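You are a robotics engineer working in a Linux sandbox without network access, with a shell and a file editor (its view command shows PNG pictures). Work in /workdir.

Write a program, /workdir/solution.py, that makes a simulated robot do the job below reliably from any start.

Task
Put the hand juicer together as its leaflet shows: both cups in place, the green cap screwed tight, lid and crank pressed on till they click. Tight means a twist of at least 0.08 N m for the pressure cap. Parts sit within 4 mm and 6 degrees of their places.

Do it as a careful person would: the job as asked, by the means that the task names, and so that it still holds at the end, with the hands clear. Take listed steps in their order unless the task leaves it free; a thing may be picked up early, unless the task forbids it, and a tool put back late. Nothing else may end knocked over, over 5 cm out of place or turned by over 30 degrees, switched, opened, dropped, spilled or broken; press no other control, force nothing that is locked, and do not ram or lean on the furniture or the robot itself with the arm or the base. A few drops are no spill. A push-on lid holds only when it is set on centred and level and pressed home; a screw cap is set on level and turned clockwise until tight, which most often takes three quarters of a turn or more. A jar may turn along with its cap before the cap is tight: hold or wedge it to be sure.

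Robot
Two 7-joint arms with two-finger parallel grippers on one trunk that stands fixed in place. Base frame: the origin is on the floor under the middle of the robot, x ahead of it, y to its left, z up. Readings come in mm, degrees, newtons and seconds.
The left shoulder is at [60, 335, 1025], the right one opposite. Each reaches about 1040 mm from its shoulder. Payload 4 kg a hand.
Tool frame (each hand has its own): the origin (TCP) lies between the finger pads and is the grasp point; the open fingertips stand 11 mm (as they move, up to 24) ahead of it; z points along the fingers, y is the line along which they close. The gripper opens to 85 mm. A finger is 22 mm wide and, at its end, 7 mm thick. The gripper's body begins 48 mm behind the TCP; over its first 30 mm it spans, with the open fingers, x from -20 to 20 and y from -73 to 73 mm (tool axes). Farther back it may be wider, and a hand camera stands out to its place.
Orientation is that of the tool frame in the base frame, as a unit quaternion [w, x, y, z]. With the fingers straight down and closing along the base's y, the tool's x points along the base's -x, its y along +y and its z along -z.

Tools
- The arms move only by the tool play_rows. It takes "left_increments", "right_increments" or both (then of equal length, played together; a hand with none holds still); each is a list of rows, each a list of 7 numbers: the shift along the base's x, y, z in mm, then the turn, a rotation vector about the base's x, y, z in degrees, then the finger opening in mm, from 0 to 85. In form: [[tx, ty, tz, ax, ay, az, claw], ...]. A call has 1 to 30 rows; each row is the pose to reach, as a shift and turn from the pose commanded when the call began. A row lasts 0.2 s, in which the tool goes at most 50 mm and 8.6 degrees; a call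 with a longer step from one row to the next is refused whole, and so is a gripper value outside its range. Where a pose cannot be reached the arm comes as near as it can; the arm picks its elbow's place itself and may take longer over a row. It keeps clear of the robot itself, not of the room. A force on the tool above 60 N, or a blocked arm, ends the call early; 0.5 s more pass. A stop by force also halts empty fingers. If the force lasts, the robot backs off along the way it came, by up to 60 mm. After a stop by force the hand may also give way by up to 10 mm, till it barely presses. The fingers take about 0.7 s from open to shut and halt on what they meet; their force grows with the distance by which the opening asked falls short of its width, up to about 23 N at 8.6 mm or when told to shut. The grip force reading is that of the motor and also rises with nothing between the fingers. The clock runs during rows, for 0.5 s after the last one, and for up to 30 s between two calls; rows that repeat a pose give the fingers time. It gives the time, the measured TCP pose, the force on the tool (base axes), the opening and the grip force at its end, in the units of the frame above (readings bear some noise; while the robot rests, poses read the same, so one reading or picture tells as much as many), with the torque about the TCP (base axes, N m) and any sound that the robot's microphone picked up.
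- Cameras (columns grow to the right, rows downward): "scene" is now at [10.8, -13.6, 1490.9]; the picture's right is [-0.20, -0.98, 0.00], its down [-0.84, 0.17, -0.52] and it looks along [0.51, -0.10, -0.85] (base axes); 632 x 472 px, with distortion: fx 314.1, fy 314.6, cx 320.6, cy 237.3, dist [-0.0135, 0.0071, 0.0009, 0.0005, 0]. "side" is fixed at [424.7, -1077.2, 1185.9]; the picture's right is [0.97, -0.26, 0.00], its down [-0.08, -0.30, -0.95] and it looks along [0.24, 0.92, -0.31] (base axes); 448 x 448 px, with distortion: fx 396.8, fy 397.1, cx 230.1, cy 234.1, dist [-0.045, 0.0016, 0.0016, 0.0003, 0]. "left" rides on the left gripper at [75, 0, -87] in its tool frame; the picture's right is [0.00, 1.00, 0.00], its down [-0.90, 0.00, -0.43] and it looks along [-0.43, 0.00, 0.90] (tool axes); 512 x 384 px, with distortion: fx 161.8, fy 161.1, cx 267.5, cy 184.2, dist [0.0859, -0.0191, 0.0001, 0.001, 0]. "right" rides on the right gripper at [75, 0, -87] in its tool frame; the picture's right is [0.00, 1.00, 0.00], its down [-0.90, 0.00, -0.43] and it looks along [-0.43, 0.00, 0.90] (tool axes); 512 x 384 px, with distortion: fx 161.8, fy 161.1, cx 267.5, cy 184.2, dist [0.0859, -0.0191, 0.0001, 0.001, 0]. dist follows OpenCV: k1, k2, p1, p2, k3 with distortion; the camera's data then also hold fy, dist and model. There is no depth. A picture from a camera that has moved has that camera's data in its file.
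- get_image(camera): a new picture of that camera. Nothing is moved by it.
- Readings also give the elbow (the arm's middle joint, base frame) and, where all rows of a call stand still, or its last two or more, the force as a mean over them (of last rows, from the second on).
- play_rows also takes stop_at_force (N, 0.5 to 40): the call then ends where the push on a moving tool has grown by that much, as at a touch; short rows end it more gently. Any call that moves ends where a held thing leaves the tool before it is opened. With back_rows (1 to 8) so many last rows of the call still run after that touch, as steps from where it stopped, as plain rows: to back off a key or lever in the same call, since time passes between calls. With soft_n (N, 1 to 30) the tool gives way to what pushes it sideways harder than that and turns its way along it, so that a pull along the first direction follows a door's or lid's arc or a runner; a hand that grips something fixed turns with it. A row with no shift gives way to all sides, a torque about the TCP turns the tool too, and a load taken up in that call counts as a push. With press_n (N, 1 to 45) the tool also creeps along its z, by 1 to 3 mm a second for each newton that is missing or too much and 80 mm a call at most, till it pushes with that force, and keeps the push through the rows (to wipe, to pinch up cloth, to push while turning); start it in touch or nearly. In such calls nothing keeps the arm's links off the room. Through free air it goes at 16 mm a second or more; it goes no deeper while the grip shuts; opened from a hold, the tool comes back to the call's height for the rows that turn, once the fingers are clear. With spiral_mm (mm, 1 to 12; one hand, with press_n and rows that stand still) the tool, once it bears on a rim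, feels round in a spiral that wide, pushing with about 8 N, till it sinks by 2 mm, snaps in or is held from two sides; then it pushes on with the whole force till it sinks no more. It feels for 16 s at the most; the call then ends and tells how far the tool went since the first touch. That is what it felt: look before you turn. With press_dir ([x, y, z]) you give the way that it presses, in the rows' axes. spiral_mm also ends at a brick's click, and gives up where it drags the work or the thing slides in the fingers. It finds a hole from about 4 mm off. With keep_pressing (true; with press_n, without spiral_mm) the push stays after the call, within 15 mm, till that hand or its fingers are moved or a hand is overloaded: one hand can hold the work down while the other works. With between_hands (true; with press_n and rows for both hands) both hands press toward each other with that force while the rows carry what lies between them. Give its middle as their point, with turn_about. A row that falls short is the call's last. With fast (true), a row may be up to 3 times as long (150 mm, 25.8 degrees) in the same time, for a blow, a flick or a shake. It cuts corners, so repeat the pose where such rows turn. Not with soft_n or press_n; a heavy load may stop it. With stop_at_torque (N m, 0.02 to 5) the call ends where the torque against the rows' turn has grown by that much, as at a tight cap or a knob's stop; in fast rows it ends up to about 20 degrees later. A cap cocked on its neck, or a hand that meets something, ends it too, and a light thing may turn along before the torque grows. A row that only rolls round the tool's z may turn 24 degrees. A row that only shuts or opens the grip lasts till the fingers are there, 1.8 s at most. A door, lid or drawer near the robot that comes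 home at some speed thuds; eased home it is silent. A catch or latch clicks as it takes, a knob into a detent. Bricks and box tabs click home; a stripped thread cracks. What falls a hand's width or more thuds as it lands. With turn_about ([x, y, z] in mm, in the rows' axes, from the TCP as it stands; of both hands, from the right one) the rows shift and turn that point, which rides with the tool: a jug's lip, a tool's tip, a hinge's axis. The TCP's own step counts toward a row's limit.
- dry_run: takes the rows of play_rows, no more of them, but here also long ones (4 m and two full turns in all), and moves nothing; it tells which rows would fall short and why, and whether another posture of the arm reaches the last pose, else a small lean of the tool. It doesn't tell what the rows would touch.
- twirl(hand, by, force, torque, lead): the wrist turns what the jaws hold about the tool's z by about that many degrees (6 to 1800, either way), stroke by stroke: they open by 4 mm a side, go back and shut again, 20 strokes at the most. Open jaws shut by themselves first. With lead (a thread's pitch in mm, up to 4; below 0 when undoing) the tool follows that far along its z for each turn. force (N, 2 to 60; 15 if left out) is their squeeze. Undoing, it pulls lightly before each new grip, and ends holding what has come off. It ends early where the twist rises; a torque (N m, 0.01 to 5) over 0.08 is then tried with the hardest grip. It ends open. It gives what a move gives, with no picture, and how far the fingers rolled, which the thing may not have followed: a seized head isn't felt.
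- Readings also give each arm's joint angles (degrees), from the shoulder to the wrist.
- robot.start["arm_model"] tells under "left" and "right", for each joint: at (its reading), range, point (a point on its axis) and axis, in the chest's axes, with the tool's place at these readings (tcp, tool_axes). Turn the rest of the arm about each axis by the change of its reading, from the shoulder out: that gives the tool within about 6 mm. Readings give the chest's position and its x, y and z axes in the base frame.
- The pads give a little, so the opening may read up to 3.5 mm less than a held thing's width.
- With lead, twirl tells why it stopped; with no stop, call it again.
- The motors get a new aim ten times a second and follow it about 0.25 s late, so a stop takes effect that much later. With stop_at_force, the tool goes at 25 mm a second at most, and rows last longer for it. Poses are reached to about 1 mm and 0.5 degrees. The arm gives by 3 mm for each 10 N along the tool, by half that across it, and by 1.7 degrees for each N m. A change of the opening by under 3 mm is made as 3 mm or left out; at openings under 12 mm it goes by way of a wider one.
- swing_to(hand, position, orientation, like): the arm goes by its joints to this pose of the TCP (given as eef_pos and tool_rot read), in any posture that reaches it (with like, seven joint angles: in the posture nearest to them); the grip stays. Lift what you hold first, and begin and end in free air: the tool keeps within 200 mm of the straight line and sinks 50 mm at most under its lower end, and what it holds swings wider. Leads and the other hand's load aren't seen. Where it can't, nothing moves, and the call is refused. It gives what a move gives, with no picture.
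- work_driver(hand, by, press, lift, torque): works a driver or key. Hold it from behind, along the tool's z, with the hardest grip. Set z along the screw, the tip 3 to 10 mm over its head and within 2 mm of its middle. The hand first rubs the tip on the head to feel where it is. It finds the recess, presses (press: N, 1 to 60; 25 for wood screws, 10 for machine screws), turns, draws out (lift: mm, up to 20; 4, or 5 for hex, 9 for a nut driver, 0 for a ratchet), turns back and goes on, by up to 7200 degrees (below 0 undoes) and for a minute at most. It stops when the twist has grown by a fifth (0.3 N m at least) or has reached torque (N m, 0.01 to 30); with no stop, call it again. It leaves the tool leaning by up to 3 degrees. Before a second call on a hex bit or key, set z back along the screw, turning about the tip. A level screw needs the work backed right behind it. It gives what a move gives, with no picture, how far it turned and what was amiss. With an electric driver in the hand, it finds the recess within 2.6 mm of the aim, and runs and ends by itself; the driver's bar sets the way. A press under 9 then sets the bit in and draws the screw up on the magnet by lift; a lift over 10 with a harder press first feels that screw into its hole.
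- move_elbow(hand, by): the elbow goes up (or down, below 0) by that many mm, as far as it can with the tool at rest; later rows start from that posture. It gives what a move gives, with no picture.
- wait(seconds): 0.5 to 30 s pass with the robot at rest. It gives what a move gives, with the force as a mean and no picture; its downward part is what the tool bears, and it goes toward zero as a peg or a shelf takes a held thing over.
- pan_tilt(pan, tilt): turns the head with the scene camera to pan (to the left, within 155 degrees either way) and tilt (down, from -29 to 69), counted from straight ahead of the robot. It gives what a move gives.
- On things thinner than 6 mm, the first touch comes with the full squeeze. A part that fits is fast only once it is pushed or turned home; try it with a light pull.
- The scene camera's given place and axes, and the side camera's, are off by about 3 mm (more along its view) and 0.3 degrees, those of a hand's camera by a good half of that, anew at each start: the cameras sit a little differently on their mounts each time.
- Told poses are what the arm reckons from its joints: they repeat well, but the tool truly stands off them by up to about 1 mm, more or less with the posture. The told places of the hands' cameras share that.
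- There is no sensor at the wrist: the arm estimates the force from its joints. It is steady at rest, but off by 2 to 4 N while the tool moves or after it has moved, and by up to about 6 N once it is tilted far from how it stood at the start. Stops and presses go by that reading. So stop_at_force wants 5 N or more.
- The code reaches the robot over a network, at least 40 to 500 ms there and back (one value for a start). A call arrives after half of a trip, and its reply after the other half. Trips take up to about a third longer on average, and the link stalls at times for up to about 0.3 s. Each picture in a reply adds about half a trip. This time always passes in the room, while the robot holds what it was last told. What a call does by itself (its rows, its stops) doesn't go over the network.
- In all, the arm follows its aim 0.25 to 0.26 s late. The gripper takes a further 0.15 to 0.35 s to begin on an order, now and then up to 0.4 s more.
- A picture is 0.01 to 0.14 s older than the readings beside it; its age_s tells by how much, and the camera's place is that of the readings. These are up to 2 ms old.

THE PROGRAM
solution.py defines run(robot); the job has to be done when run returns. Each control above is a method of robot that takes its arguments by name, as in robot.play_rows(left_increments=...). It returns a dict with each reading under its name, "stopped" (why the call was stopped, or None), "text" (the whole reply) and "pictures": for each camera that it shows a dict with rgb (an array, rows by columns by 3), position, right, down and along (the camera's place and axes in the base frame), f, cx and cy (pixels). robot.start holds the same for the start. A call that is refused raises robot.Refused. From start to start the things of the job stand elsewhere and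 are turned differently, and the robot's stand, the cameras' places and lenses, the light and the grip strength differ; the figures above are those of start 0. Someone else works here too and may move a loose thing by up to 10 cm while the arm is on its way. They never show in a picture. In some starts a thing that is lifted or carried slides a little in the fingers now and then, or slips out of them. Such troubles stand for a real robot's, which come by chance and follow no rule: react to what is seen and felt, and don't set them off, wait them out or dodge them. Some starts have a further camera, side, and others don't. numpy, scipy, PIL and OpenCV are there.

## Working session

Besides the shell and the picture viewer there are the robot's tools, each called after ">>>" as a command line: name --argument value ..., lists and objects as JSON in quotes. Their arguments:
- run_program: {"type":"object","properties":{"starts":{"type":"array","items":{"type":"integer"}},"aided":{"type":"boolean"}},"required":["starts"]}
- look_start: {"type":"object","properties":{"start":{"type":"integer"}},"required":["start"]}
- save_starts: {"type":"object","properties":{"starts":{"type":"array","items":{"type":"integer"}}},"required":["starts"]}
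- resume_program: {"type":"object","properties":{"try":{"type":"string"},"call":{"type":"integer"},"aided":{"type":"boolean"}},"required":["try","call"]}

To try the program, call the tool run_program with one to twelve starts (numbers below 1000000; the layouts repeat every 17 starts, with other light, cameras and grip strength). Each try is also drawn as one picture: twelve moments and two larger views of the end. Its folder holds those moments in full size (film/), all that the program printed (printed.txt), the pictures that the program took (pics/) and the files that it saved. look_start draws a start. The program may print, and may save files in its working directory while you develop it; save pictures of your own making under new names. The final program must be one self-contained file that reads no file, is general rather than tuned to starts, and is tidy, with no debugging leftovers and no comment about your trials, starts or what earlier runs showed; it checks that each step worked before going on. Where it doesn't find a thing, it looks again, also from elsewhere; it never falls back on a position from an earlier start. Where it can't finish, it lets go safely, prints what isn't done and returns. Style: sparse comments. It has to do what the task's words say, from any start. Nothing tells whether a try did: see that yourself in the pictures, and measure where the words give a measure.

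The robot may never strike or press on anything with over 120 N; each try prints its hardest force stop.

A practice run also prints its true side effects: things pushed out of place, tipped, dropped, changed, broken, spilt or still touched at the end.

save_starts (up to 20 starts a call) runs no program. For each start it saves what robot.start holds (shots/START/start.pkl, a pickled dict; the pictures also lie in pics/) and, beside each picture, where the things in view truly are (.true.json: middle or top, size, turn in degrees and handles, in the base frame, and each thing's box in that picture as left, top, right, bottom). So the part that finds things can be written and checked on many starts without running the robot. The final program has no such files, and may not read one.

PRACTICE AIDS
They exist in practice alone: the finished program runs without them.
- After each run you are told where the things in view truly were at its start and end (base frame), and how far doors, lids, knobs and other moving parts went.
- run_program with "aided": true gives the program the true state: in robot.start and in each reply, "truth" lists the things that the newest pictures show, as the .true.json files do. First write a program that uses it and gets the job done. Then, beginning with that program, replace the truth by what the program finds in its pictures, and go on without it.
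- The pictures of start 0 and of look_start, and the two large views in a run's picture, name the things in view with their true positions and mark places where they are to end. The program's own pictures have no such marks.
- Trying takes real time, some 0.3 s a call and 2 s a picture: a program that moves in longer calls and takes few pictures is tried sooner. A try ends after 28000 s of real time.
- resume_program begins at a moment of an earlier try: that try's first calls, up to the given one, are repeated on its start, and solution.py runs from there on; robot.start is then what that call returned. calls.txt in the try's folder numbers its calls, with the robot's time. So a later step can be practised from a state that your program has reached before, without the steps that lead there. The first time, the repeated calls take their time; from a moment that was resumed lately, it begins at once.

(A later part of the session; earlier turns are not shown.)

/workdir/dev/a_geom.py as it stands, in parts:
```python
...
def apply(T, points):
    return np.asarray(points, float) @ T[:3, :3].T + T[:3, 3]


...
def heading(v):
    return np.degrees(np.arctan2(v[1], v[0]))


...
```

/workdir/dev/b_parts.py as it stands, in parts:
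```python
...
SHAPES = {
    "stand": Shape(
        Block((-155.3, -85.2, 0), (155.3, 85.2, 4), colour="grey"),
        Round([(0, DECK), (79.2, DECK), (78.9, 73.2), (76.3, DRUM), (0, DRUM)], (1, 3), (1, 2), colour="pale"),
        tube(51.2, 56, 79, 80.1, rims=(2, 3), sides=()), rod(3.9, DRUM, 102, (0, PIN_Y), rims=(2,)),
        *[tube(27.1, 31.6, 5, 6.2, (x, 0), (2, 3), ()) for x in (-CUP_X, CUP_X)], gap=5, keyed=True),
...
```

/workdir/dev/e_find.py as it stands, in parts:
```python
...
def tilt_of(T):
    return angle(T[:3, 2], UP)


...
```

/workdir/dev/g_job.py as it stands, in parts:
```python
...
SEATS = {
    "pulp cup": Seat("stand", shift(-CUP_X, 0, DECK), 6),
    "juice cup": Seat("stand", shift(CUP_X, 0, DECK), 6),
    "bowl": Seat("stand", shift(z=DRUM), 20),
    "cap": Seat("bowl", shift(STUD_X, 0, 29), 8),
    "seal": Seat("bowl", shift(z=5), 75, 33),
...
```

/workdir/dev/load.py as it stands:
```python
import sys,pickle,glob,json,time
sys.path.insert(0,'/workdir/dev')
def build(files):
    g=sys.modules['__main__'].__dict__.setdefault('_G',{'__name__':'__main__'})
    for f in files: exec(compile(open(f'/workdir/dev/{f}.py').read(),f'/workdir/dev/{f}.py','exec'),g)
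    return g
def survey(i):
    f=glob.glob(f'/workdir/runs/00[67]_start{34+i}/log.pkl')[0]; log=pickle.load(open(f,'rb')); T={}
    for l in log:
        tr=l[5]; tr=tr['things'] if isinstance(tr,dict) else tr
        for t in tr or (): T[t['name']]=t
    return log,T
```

```bash
cd /workdir; cat dev/rl.py dev/tfind.py dev/tplan.py dev/x1.py dev/x2.py dev/x3.py; ls runs; cat runs/02[0-4]*/printed.txt | cut -c1-220 | head -120
```

```text
"""helpers to reload a run's log"""
import os; os.environ['OMP_NUM_THREADS']=os.environ['OPENBLAS_NUM_THREADS']='1'
from load import *
G=build(['a_geom','b_hand','b_parts','c_vision','d_arm','e_find','f_plan','g_job']); globals().update({k:v for k,v in G.items() if k!='__name__'})
cv2.setNumThreads(1)
from view import sheet,label,virt,proj
TN={'bowl':'juicer bowl','lid':'juicer lid','seal':'seal ring','cap':'pressure cap','stand':'juicer stand','board':'juicer board','leaflet':'juicer leaflet'}
def rlog(run):
    L=pickle.load(open(glob.glob(f'/workdir/runs/{run}*/log.pkl')[0],'rb'))
    for l in L: l['pic']['rgb']=cv2.imdecode(l['pic']['rgb'],1)
    return L
def mkview(l,mounts=None,board=None):
    c=l['camera']; h=l['hands'].get(c,(None,None))
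    v=View(l['pic'],(mounts or l['mounts'])[c],h[0],h[1],[x for k,x in l['hands'].items() if k!=c])
    board=l['poses'].get('board') if board is None else board
    return v.balance(board) if board is not None else v
def boxmid(k): h=SHAPES[k].hull; return (h.min(0)+h.max(0))/2
def tru(l,k): return l['truth'].get(TN.get(k,k))
def crop(l,c,half,N=300,draw=(),up=(0,0,1),mounts=None,tag=''):
    """upright crop around c; draw=[(name,T)]"""
    P=dict(l['pic']); v=mkview(l,mounts); Q=v.pose
    P.update(position=Q[:3,3],right=Q[:3,0],down=Q[:3,1],along=Q[:3,2],cx=P['cx']-.5,cy=P['cy']-.5)
    a=unit(vec(*c)-Q[:3,3]); up=vec(*up)
    if abs(a@up)>.97: up=vec(1,0,0)
    W=virt(P,c,half,N,up); im=W['rgb'].copy()
    for (n,T),col in zip(draw,itertools.cycle([(0,255,255),(255,0,255),(255,255,0)])):
        p=SHAPES[n].edges(apply(inv(T),v.eye))[0]
        for u in proj(W,apply(T,p)):
            if abs(u).max()<5000: cv2.circle(im,(int(u[0]*16),int(u[1]*16)),12,col,-1,cv2.LINE_AA,4)
    return label(im,'%d %s %s'%(l['call'],l['camera'][0],tag))
OUT='/workdir/pics/s.png'
def tpose(l,k):
    t=tru(l,k); R=rz(t['yaw']); return frame(vec(*t['centre'])-apply(R,boxmid(k)*vec(1,1,0))-UP*(t['centre'][2]-t['foot_top_z'][0]))@R
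from rl import *
def slog(i):
    return rlog(f'01[01]_start{51+i}') if i<17 else rlog({17:'014_start60',18:'012_start43',19:'012_start19'}[i])[:13]
def err(W,T,k):
    t=T.get(TN.get(k,k))
    if t is None or k not in W.poses: return '?!!'
    P=W.poses[k]
    e=apply(P,boxmid(k))-t['centre']; e=e[:2] if k in('stand','board') else e; r='%.1f'%norm(e); bad=norm(e)>3.5
    if t.get('tilt') or tilt_of(P)>.1: r+='/t%.0f:%d'%(tilt_of(P),t['tilt']); bad|=abs(tilt_of(P)-t['tilt'])>5
    if SHAPES[k].keyed and not t['tilt']: y=wrap(heading(P[:3,0])-t['yaw']); r+='/y%.1f'%y; bad|=abs(y)>4
    return r+('!!' if bad else '')
def setup(i):
    L=slog(i); M={c:np.eye(4) for c in('left','right','scene')}
    V=[mkview(l,M) for l in L]; W=World(); W.find_stand(V[0])
    W.find_surroundings(V)
    return L,M,V,W
def one(i):
    t0=time.time(); L,M,V,W=setup(i); T=L[-1]['truth']
    out=f'{i}: stand {err(W,T,"stand")} board {err(W,T,"board")} {"" if "leaflet" in W.poses else "NOLEAF"}'
    for k in LOOKS:
        S=W.spots(k,V); c=T[TN.get(k,k)]['centre'] if k!='ring' else (0,0,0)
        rank=[j for j,s in enumerate(S) if norm(s[:2]-c[:2])<SHAPES[k].radius*.8+10][:1]
        s,P=W.search(k,V)
        if P is not None: W.poses[k]=P
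        e=err(W,T,k) if k!='ring' else str(np.round(apply(inv(W.poses['board']),P[:3,3]))) if P is not None else ''
        if '!!' in e or not rank or rank[0]>2 or s<.4 or k=='ring': out+=f'| {k[:5]} {s*100:.0f} r{rank[0] if rank else "-"} {e} '
    r=W.find_ring(V); out+=' ring %.2f %s '%(r,np.round(apply(inv(W.poses['board']),W.poses['ring'][:3,3]))[:2] if 'ring' in W.poses else '')
    pickle.dump((W.poses,M,W.table),open(f'/workdir/dev/world{i}.pkl','wb'))
    return out+f'{time.time()-t0:.0f}s'
if __name__=='__main__':
    from multiprocessing import Pool
    for r in Pool(2).imap(one,[int(a) for a in sys.argv[1:]] or range(20)): print(r,flush=True)
import os; os.environ['OMP_NUM_THREADS']=os.environ['OPENBLAS_NUM_THREADS']='1'
from load import *
G=build(['a_geom','b_hand','b_parts','c_vision','d_arm','e_find','f_plan','g_job']); globals().update(G)
TN={'bowl':'juicer bowl','lid':'juicer lid','seal':'seal ring','cap':'pressure cap','stand':'juicer stand','board':'juicer board','leaflet':'juicer leaflet'}
class R: start=pickle.load(open('/workdir/shots/0/start.pkl','rb'))
def setpose(job,arm,T):
    q=Rotation.from_matrix(T[:3,:3]).as_quat(); n=job.rig.now=dict(job.rig.now)
    n[arm.side+'_eef_pos']=T[:3,3]; n[arm.side+'_tool_rot']=[q[3],*q[:3]]; J=list(n[arm.side+'_joint angles']); J[6]=arm.sign*arm.posture(T)[2]; n[arm.side+'_joint angles']=J
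def mkjob(poses):
    job=Job(R); job.world.poses=dict(poses)
    for a in job.rig.arms: setpose(job,a,a.home)
    return job
if __name__=='__main__':
  for i in map(int,sys.argv[1:]):
    job=mkjob(pickle.load(open(f'world{i}.pkl','rb'))[0]); W=job.world
    for name in SEATS:
        for k in range(4):
            t=time.time()
            try: plan,final=job.choose(name)
            except Trouble as e: print(i,name,e,'%.1fs'%(time.time()-t)); final=True; break
            T=W.poses[name]@plan.grasp.tool; Q=plan.goal@plan.grasp.tool
            print(i,name,plan.arm.side,plan.grasp.kind,'cost %.1f'%plan.cost,final,plan.opening,np.round(plan.arm.posture(T)),np.round(plan.arm.posture(Q)),np.round(plan.goal[:3,3]),'%.1fs'%(time.time()-t))
            W.poses[name]=plan.goal
            if final: break
        W.poses[name]=job.seat_of(name)
def experiment(robot):
    job=Job(robot); job.survey()
    for n in SEATS: print(n,_err(n)); from_truth(job,n)
    for name in ('pulp cup','juice cup','bowl','cap'):
        checkpoint(job,name); job.install(name)
def experiment(robot):
    job=Job(robot); job.overview()
def experiment(robot):
    job,c=restore(robot,'/workdir/runs/023_start60/ck_crankon.pkl'); rig=job.rig; arm=rig.arms[1]
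    P=job.world.poses['auger']@shift(z=126+21)
    T=frame(P[:3,3]+UP*tip_of(0),arm.pose[:3,:3])
    rig.set_grip(arm,0); rig.go(arm,[backed(T,15)])
    w,V=Planner(rig,job.world).viewpoint([arm.other],P[:3,3],45,200,(70,80)); job.travel(w,V); job.picture(w)
    job.ease(arm,backed(T,-8),1.2,5); print((arm.pose[:3,3]-T[:3,3]).round(1),arm.read('ft_force'),rig.now['heard'])
    job.picture(arm.other); tshow('crank','auger')
    for n in (10,20,30,40):
        rig.play({arm:[arm.pose]*6},press_n=n); r=rig.now
        print(n,r['time'],(arm.pose[:3,3]-T[:3,3]).round(1),arm.read('ft_force'),r['heard'])
        job.picture(arm.other); tshow('crank','auger')
        if r['heard']: break
    rig.go(arm,[backed(T,45)]);job.picture(arm.other); tshow('crank','auger')
002_start11
003_start9
004_start9
005_start17
005_start20
006_start34
006_start35
006_start36
006_start37
006_start38
006_start39
006_start40
006_start41
006_start42
007_start43
007_start44
007_start45
007_start46
007_start47
007_start48
007_start49
007_start50
008_start26
009_start26
010_start51
010_start52
010_start53
010_start54
010_start55
010_start56
010_start57
010_start58
010_start59
011_start60
011_start61
011_start62
011_start63
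011_start64
011_start65
011_start66
011_start67
012_start19
012_start43
012_start60
013_start60
014_start60
015_start60
016_start60
017_start60
018_start60
019_start60
020_start60
021_start60
022_start60
023_start60
024_start60
311 489s located lid: score=0.60 err[-0.2 0.6 -0.6] tilt 0:0 yaw 0.9
311 489s plan lid: arm=right kind=[0 0 0] cost=1.33 final=True opening=54.50 goal=[586.0 -50.0 898.2] err[-0.2 0.6 -0.6] tilt 0:0 yaw 0.9
314 494s pregrasp lid: score=0.54 err[-0.4 0.6 -0.9] tilt 0:0 yaw 0.5
317 498s gripped lid: width=32.80 expected=32.50 err[-0.4 0.6 -0.9] tilt 0:0 yaw 0.5
319 500s in hand lid: support=[0.70 496.8] moved=[0.20 0.68 1.3 -0.15 -0.06 -0.44] err[-0.9 0.9 -1.6] tilt 0:0 yaw 0.9
323 508s in hand lid: support=[0.60 932.8] moved=[0.20 -1.4 -1.5 -0.07 0.12 0.93] err[-0.1 1.6 -0.5] tilt 1:1 yaw 0.1
323 508s base bowl:  err[-1.3 -0.2 0.2] tilt 0:0 yaw 0.2
327 520s lowered lid: left=3.91 height=2.89 force=[1.4 1.5 4.9] err[0.9 2.6 100.5] tilt 1:0 yaw -1.9
332 526s seated lid:  err[0.1 0.4 -2.8] tilt 0:0 yaw -0.8
    332 lid [586.0 -51.0] y-90 t0 z901.0 | bowl [597.0 -51.0] y-91 t0 z832.0 | auger [586.0 -51.0] y-91 t0 z850.0
8 521.5 [ 0.  -0.1 -0.1] [1.9, 1.2, 6.9] , tilt: [-0.1, 50.0] ['stopped', 'text', 'time', 'head pan, tilt', 'taken', 'pictures', 'arm_model']
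    330 lid [586.0 -51.0] y-90 t0 z901.0 | bowl [597.0 -51.0] y-91 t0 z832.0
14 523.4 [ 0.7  0.  -0.8] [0.6, 0.6, 13.2] , tilt: [-0.1, 50.0] ['stopped', 'text', 'time', 'head pan, tilt', 'taken', 'pictures', 'arm_model']
    332 lid [587.0 -51.0] y-90 t1 z900.0 | bowl [597.0 -51.0] y-91 t0 z832.0
20 525.2 [ 0.8  0.2 -0.9] [-1.2, -0.1, 19.7] , tilt: [-0.1, 50.0] ['stopped', 'text', 'time', 'head pan, tilt', 'taken', 'pictures', 'arm_model']
    334 lid [587.0 -51.0] y-90 t1 z900.0 | bowl [597.0 -51.0] y-91 t0 z832.0
26 527.1 [ 0.9  0.3 -1.1] [-1.1, -0.3, 25.3] , tilt: [-0.1, 50.0] ['stopped', 'text', 'time', 'head pan, tilt', 'taken', 'pictures', 'arm_model']
    336 lid [587.0 -51.0] y-90 t1 z900.0 | bowl [597.0 -51.0] y-91 t0 z832.0
32 529.0 [  2.    0.5 -10.5] [-2.0, -0.7, 27.4] , tilt: [-0.1, 50.0] ['stopped', 'text', 'time', 'head pan, tilt', 'taken', 'pictures', 'arm_model']
    338 lid [587.0 -51.0] y-90 t1 z900.0 | bowl [597.0 -51.0] y-90 t0 z832.0
0.8760920454473781
[-0.   0.2 -1.1] [0.6, 0.5, 1.7]
10 540.3 [ 0.2  0.1 -1.3] [-0.5, 0.3, 10.2] , tilt: [-0.1, 50.0] []
    339 lid [587.0 -51.0] y-90 t0 z901.0 | bowl [597.0 -51.0] y-91 t0 z832.0
   [340] heard: snap
20 542.7 [ 0.9 -0.3 -3. ] [-3.3, -0.5, 19.7] , tilt: [-0.1, 50.0]
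heard: snap ['heard']
    341 lid [587.0 -51.0] y-90 t0 z900.0 | bowl [597.0 -51.0] y-91 t0 z832.0
   [342] stopped: stopped in row 6 (right hand): the held thing left the tool; the commanded pose is now the
30 545.8 [ 1.7 -1.1 -2.2] [0.0, 1.5, 1.9] , tilt: [-0.1, 50.0]
stopped in row 6 (right hand): the held thing left the tool; the commanded pose is now the measured one ['heard', 'stopped in row 6 (right hand)']
    343 lid [587.0 -51.0] y-90 t0 z900.0 | bowl [597.0 -51.0] y-91 t0 z832.0
38 547.7 [ 2.7 -1.8 -2.3] [-7.3, -3.9, 37.4] , tilt: [-0.1, 50.0] ['heard', 'stopped in row 6 (right hand)']
    345 lid [588.0 -50.0] y-90 t0 z900.0 | bowl [598.0 -50.0] y-91 t0 z832.0
45 549.6 [ 3.  -1.7 -2.3] [-8.8, -4.8, 45.2] , tilt: [-0.1, 50.0] ['heard', 'stopped in row 6 (right hand)']
    347 lid [588.0 -50.0] y-90 t0 z900.0 | bowl [598.0 -50.0] y-91 t0 z832.0
    349 lid [588.0 -50.0] y-91 t0 z900.0 | bowl [598.0 -50.0] y-91 t0 z832.0
354 561s located pusher: score=0.52 err[0.3 0.5 0.3] tilt 0:0
354 561s plan pusher: arm=right kind=[0 0 0] cost=1.76 final=True opening=55.60 goal=[623.1 -50.8 926.3] err[0.3 0.5 0.3] tilt 0:0
357 568s pregrasp pusher: score=0.35 err[0.1 0.4 0.2] tilt 0:0
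360 573s gripped pusher: width=33.60 expected=33.60 err[0.1 1.4 0.2] tilt 0:0
362 574s in hand pusher: support=[0.51 178.0] moved=[0.36 1.1 1.3 0.02 1.0 0.00] err[-0.6 1.1 -0.8] tilt 1:0
366 581s in hand pusher: support=[0.49 256.6] moved=[-0.10 -0.72 -1.2 -0.14 0.17 0.00] err[-0.4 0.3 -0.6] tilt 0:1
366 581s base lid:  err[-0.0 0.4 -0.1] tilt 0:0 yaw 0.1
370 588s lowered pusher: left=1.24 height=-0.09 force=[0.90 0.60 1.6] err[-1.4 -0.7 36.4] tilt 0:1
375 594s seated pusher:  err[-0.9 -0.3 0.7] tilt 0:0
    375 pusher [624.0 -50.0] y169 t0 z926.0 | lid [588.0 -50.0] y-91 t0 z900.0
379 599s located crank: score=0.63 err[-0.3 -0.1 -0.1] tilt 0:0 yaw 0.2
379 599s plan crank: arm=right kind=[0 0 0] cost=0.26 final=True opening=47 goal=[588.0 -49.1 976.0] err[-0.3 -0.1 -0.1] tilt 0:0 yaw 0.2
382 604s pregrasp crank: score=0.51 err[-0.7 0.2 -0.2] tilt 0:0 yaw 0.0
385 609s gripped crank: width=26.90 expected=25 err[-3.7 1.2 -0.2] tilt 0:0 yaw -4.0
387 610s in hand crank: support=[0.57 127.3] moved=[-1.1 0.19 -0.22 -0.08 2.4 -0.19] err[-2.5 0.1 -1.2] tilt 3:1 yaw -3.8
391 618s in hand crank: support=[0.34 281.2] moved=[-1.1 -0.26 0.08 0.57 -1.1 -0.09] err[-0.8 2.9 -0.4] tilt 1:2 yaw -3.8
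391 618s base auger:  err[-0.4 0.1 0.0] tilt 0:0
395 624s lowered crank: left=0.53 height=-0.56 force=[2.0 0.40 0.10] err[-1.8 1.9 24.6] tilt 1:1 yaw -3.8
400 631s seated crank:  err[-0.1 2.2 3.0] tilt 0:6 yaw -3.0
    400 crank [554.0 -50.0] y-89 t6 z969.0 | auger [588.0 -49.0] y-92 t0 z850.0
   [405] stopped: stopped in row 17 (right hand): the force on the tool changed by as much as was asked; the
[ 0.8  0.  -0.2] [1.2, 0.8, 2.0] None
    406 crank [554.0 -50.0] y-89 t1 z975.0 | auger [588.0 -49.0] y-92 t0 z850.0
10 642.0 [ 0.8  0.1 -0.7] [1.2, 0.2, 10.9] None
    408 crank [554.0 -50.0] y-89 t1 z975.0 | auger [588.0 -49.0] y-92 t0 z850.0
   [409] heard: snap
20 643.9 [ 1.4  0.  -1.8] [1.1, -0.5, 18.3] snap
    410 crank [555.0 -50.0] y-89 t0 z974.0 | auger [588.0 -49.0] y-92 t0 z850.0
    412 crank [555.0 -50.0] y-89 t0 z974.0 | auger [588.0 -49.0] y-92 t0 z850.0
```

View /workdir/start0/pics/000_scene.png

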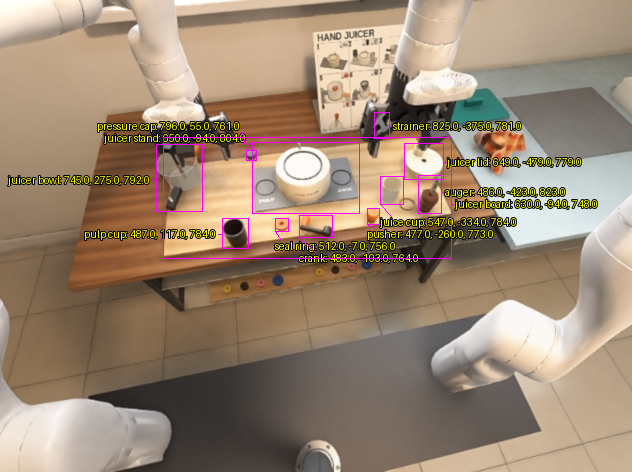

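```bash
cd /workdir/dev; cat > t.py <<'E'
from rl import *
for i in range(17):
    P,M,T=pickle.load(open(f'world{i}.pkl','rb'))
    s=f'{i}: stand {np.round(P["stand"][:2,3])} y{heading(P["stand"][:3,0]):.0f} '
    for k in SEATS:
        m=apply(P[k],SHAPES[k].middle)
        s+=f'{k[:3]}({m[0]:.0f},{m[1]:.0f}'
        if tilt_of(P[k])>3: s+=f' T{tilt_of(P[k]):.0f} h{heading(P[k][:3,2]):.0f}'+(f' arm{heading(-P[k][:3,1]):.0f} x{P[k][2,0]:.1f}' if k=='crank' else '')
        elif SHAPES[k].keyed: s+=f' y{heading(P[k][:3,0]):.0f}'
        s+=') '
    print(s)
E
python3 t.py; cat ../runs/01[5-8]*/printed.txt | cut -c1-200 | tail -60
```

```text
0: stand [651. -95.] y-91 pul(487,116) jui(547,-335) bow(746,274 y-17) cap(797,54) sea(512,-7) str(826,-376 T51 h-3) aug(487,-424) lid(649,-480 y-80) pus(477,-261) cra(484,-103 T85 h-27 arm63 x1.0) 
1: stand [660. -59.] y-94 pul(518,116) jui(768,-346) bow(617,343 y-84) cap(799,52) sea(679,151) str(830,-258 T71 h-37) aug(488,-139) lid(580,-386 y107) pus(578,-265) cra(489,-43 T86 h-127 arm-37 x1.0) 
2: stand [617. -75.] y-91 pul(474,-109) jui(570,-409) bow(516,289 y-94) cap(755,171) sea(470,104) str(687,-297) aug(431,-403) lid(702,-438 y-96) pus(738,-117) cra(632,111 T85 h-89 arm0 x1.0) 
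3: stand [493. -13.] y-90 pul(312,196) jui(708,-153 T88 h1) bow(498,339 y-170) cap(660,157 T90 h-3) sea(665,-77) str(708,-285 T71 h-4) aug(492,-234) lid(431,-431 T12 h-90) pus(352,-72) cra(348,59 T85 h159 arm-112 x1.0) 
4: stand [508.  95.] y-91 pul(425,302) jui(329,-90) bow(555,502 y3) cap(562,361) sea(376,-4) str(704,-169 T70 h-32) aug(411,-157) lid(536,-275 y162) pus(649,145) cra(660,48 T88 h-119 arm-30 x1.0) 
5: stand [644. -48.] y-90 pul(502,151) jui(610,-263) bow(640,284 y7) cap(632,168) sea(474,68) str(757,-287) aug(500,-297) lid(627,-386 y-91) pus(502,-198) cra(499,-47 T85 h-6 arm83 x1.0) 
6: stand [515.  95.] y-88 pul(649,330) jui(472,-116) bow(452,479 y57) cap(531,282) sea(321,208 T32 h-178) str(659,-142) aug(344,-25) lid(487,-311 y-83) pus(376,-271) cra(356,271 T86 h-97 arm-7 x1.0) 
7: stand [ 569. -112.] y-88 pul(421,83) jui(406,-256) bow(551,279 y-62) cap(709,-133) sea(388,-24) str(702,-376) aug(401,-424) lid(552,-381 y-1) pus(463,-507) cra(361,67 T116 h-171 arm-81 x0.9) 
8: stand [572.  29.] y-86 pul(420,220) jui(342,-253 T86 h-177) bow(465,364 y16) cap(607,241) sea(426,130) str(660,-186) aug(447,-370) lid(642,-353 y150) pus(694,92) cra(409,-50 T84 h-20 arm69 x1.0) 
9: stand [587. -52.] y-90 pul(428,230) jui(485,-260) bow(589,324 y-89) cap(478,315) sea(447,94) str(664,-271) aug(505,-385) lid(662,-415 y143) pus(748,-182) cra(447,-46 y0) 
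10: stand [565. -18.] y-90 pul(389,191) jui(425,-220) bow(579,374 y78) cap(687,42) sea(366,104 T22 h-179) str(708,-289) aug(418,-391) lid(592,-440 T11 h-90) pus(541,-215) cra(359,-14 T107 h178 arm-91 x1.0) 
11: stand [516. -15.] y-87 pul(364,177) jui(513,-232) bow(508,354 y31) cap(435,168) sea(367,104) str(734,69 T71 h-1) aug(446,-331) lid(573,-361 y-85) pus(411,-201) cra(353,-20 T81 h62 arm151 x1.0) 
12: stand [682.  -7.] y-89 pul(540,192) jui(519,-184) bow(690,391 y-72) cap(803,-36) sea(498,126) str(671,-228) aug(510,-300) lid(692,-386 y-42) pus(668,197) cra(479,-75 T104 h172 arm-96 x1.0) 
13: stand [665. -20.] y92 pul(583,203) jui(432,-235) bow(536,363 y-162) cap(505,228) sea(417,114) str(630,-290) aug(516,-57) lid(564,-434 T9 h-89) pus(377,183) cra(518,-174 T86 h165 arm-105 x1.0) 
14: stand [618.  18.] y-87 pul(817,228 T88 h6) jui(493,-175) bow(527,362 y-156) cap(783,65 T90 h-169) sea(576,-183) str(732,-237) aug(477,-331) lid(634,-388 y48) pus(485,110) cra(459,55 T90 h105 arm-165 x1.0) 
15: stand [550.  11.] y-89 pul(401,-3) jui(499,-201) bow(480,341 y-165) cap(381,171) sea(506,200) str(661,-307) aug(399,-191) lid(504,-343 y144) pus(402,-81) cra(678,4 T87 h8 arm98 x1.0) 
16: stand [611. 114.] y-89 pul(440,313) jui(462,-47) bow(549,506 y-139) cap(733,315) sea(463,180) str(738,-138) aug(553,-104) lid(615,-318 T10 h-89) pus(471,-251) cra(549,310 T86 h80 arm170 x1.0) 
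    123 cap [590.0 53.0] y77 t0 z860.0 | bowl [598.0 -51.0] y-91 t0 z832.0
, tilt: [-0.1, 50.0]
fingers rolled: 180.0
strokes: 3 265.1 [590.4  52.7 895.2] 44.0 77.3 [-1.2, 0.0, -1.8]
    125 cap [592.0 54.0] y-102 t0 z859.0 | bowl [597.0 -50.0] y-92 t0 z832.0
   [126] stopped: the grip shut on nothing
, tilt: [-0.1, 50.0]
fingers rolled: 90.0
strokes: 2
stopped: the grip shut on nothing 286.5 [590.5  53.5 896.5] 0.0 -1.8 [-0.8, -1.5, -0.3]
    127 cap [593.0 57.0] y159 t5 z852.0 | bowl [597.0 -47.0] y-93 t5 z824.0
   [128] stopped: the jaws are shut, and hold nothing
, tilt: [-0.1, 50.0]
fingers rolled: 0.0
strokes: 0
stopped: the jaws are shut, and hold nothing 288.6 [590.5  53.5 896.5] 0.0 -1.8 [-0.7, -1.4, -0.2]
    129 cap [593.0 57.0] y159 t5 z852.0 | bowl [597.0 -47.0] y-93 t5 z824.0
-120.6749951386841 (np.float64(625.7951347725085), np.float64(71.91417009480334), np.float64(77.6303986843149)) [13.2, 50.8, -35.1, 64.1, 29.6, 73.4, 73.6]
45 209 [-0.11, -0.2, -0.1] [-0.6, 0.7, -1.0] 29.7 23.5    120 cap [587.0 51.0] y33 t0 z862.0 | bowl [597.0 -53.0] y-90 t0 z831.0
   [124] stopped: stopped in row 5 (left hand): the torque grew by the amount asked; the commanded pose is n
83 216 [0.19, -0.13, -0.03] [-0.5, -1.0, -0.9] 29.1 24.1    125 cap [588.0 51.0] y-6 t1 z861.0 | bowl [598.0 -53.0] y-90 t1 z831.0
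    128 cap [588.0 51.0] y-6 t0 z861.0 | bowl [598.0 -53.0] y-90 t0 z832.0
) or _run)(robot)
         ~~~~~~~~~~~~~~~~~~~~~~~~~~~~~~~~~~~~~^^^^^^^
  File "solution.py", line 1434, in experiment
    stop=rig.play({arm:[shift(z=-2*(turned+a-a0)/360)@T0@rz(a) for a in list(np.arange(a0+15,45.1,15))+[45,45]]})
  File "solution.py", line 757, in play
    if self.call("play_rows", **rows, **options)["stopped"]:
       ~~~~~~~~~^^^^^^^^^^^^^^^^^^^^^^^^^^^^^^^^
  File "solution.py", line 1381, in _dev_call
    r=_call(self,name,**o); DEV['calls']+=1
  File "solution.py", line 743, in call
    self.now = {**self.now, **getattr(self.robot, name)(**options)}
                              ~~~~~~~~~~~~~~~~~~~~~~~~~^^^^^^^^^^^
           ~~~~~~~~~~~~^^
Refused: row 1 steps farther than a row can; nothing moved

45 210 [0.07, -0.03, -0.08] 29.7    121 cap [587.0 51.0] y33 t1 z862.0 | bowl [598.0 -53.0] y-90 t0 z831.0
-0.08 135 217 [0.01, -0.24, -0.04] 29.1    127 cap [588.0 51.0] y-58 t1 z862.0 | bowl [598.0 -53.0] y-90 t1 z831.0
-0.01 225 225 [-0.1, -0.09, -0.01] 29.7    133 cap [588.0 51.0] y-148 t1 z861.0 | bowl [598.0 -53.0] y-90 t1 z831.0
-0.03 315 232 [0.06, -0.17, 0.05] 29.1    139 cap [587.0 51.0] y121 t0 z860.0 | bowl [598.0 -53.0] y-90 t0 z831.0
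-0.11 405 240 [0.03, -0.21, -0.05] 29.7    145 cap [588.0 51.0] y32 t1 z860.0 | bowl [598.0 -53.0] y-90 t1 z831.0
0.08 495 248 [-0.02, -0.23, 0.11] 29.1    151 cap [587.0 51.0] y-58 t1 z860.0 | bowl [598.0 -53.0] y-90 t1 z831.0
0.11 585 256 [0.11, -0.38, 0.05] 29.7    157 cap [588.0 51.0] y-148 t0 z859.0 | bowl [598.0 -53.0] y-90 t0 z831.0
0.07 675 263 [-0.05, -0.23, -0.07] 29.1    163 cap [587.0 51.0] y121 t0 z859.0 | bowl [598.0 -53.0] y-90 t0 z831.0
-0.03 765 271 [-0.12, -0.37, 0.06] 29.7    169 cap [588.0 51.0] y31 t1 z859.0 | bowl [598.0 -53.0] y-90 t1 z831.0
0.02 855 279 [-0.14, -0.02, -0.08] 29.1    175 cap [587.0 50.0] y-59 t0 z858.0 | bowl [598.0 -53.0] y-89 t0 z832.0
0.02 945 287 [-0.46, -0.52, -0.1] 29.7    181 cap [588.0 51.0] y-148 t1 z858.0 | bowl [598.0 -53.0] y-90 t1 z831.0
0.0 1035 294 [0.0, -0.42, -0.18] 29.1    187 cap [587.0 50.0] y122 t1 z858.0 | bowl [598.0 -54.0] y-89 t1 z830.0
-0.21 1125 302 [0.13, -0.41, 0.5] 29.7    193 cap [593.0 55.0] y73 t0 z857.0 | bowl [598.0 -50.0] y-93 t0 z832.0
0.13 1215 310 [-0.08, -0.19, 0.39] 29.7    199 cap [593.0 54.0] y73 t0 z857.0 | bowl [598.0 -50.0] y-93 t0 z831.0
-0.09 1305 319 [0.04, 0.0, 0.5] 29.7    205 cap [593.0 54.0] y73 t0 z857.0 | bowl [598.0 -50.0] y-93 t0 z831.0
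0.07 1395 326 [-0.41, 0.34, 0.64] 29.7    211 cap [593.0 55.0] y73 t2 z859.0 | bowl [596.0 -50.0] y-93 t2 z830.0
0.07 1485 335 [-0.48, 0.01, 0.7] 29.7    217 cap [592.0 55.0] y73 t2 z859.0 | bowl [596.0 -50.0] y-93 t2 z829.0
-0.02 1575 343 [0.04, -0.08, 0.67] 29.7    223 cap [592.0 55.0] y73 t2 z859.0 | bowl [596.0 -50.0] y-93 t2 z829.0
0.03 
```

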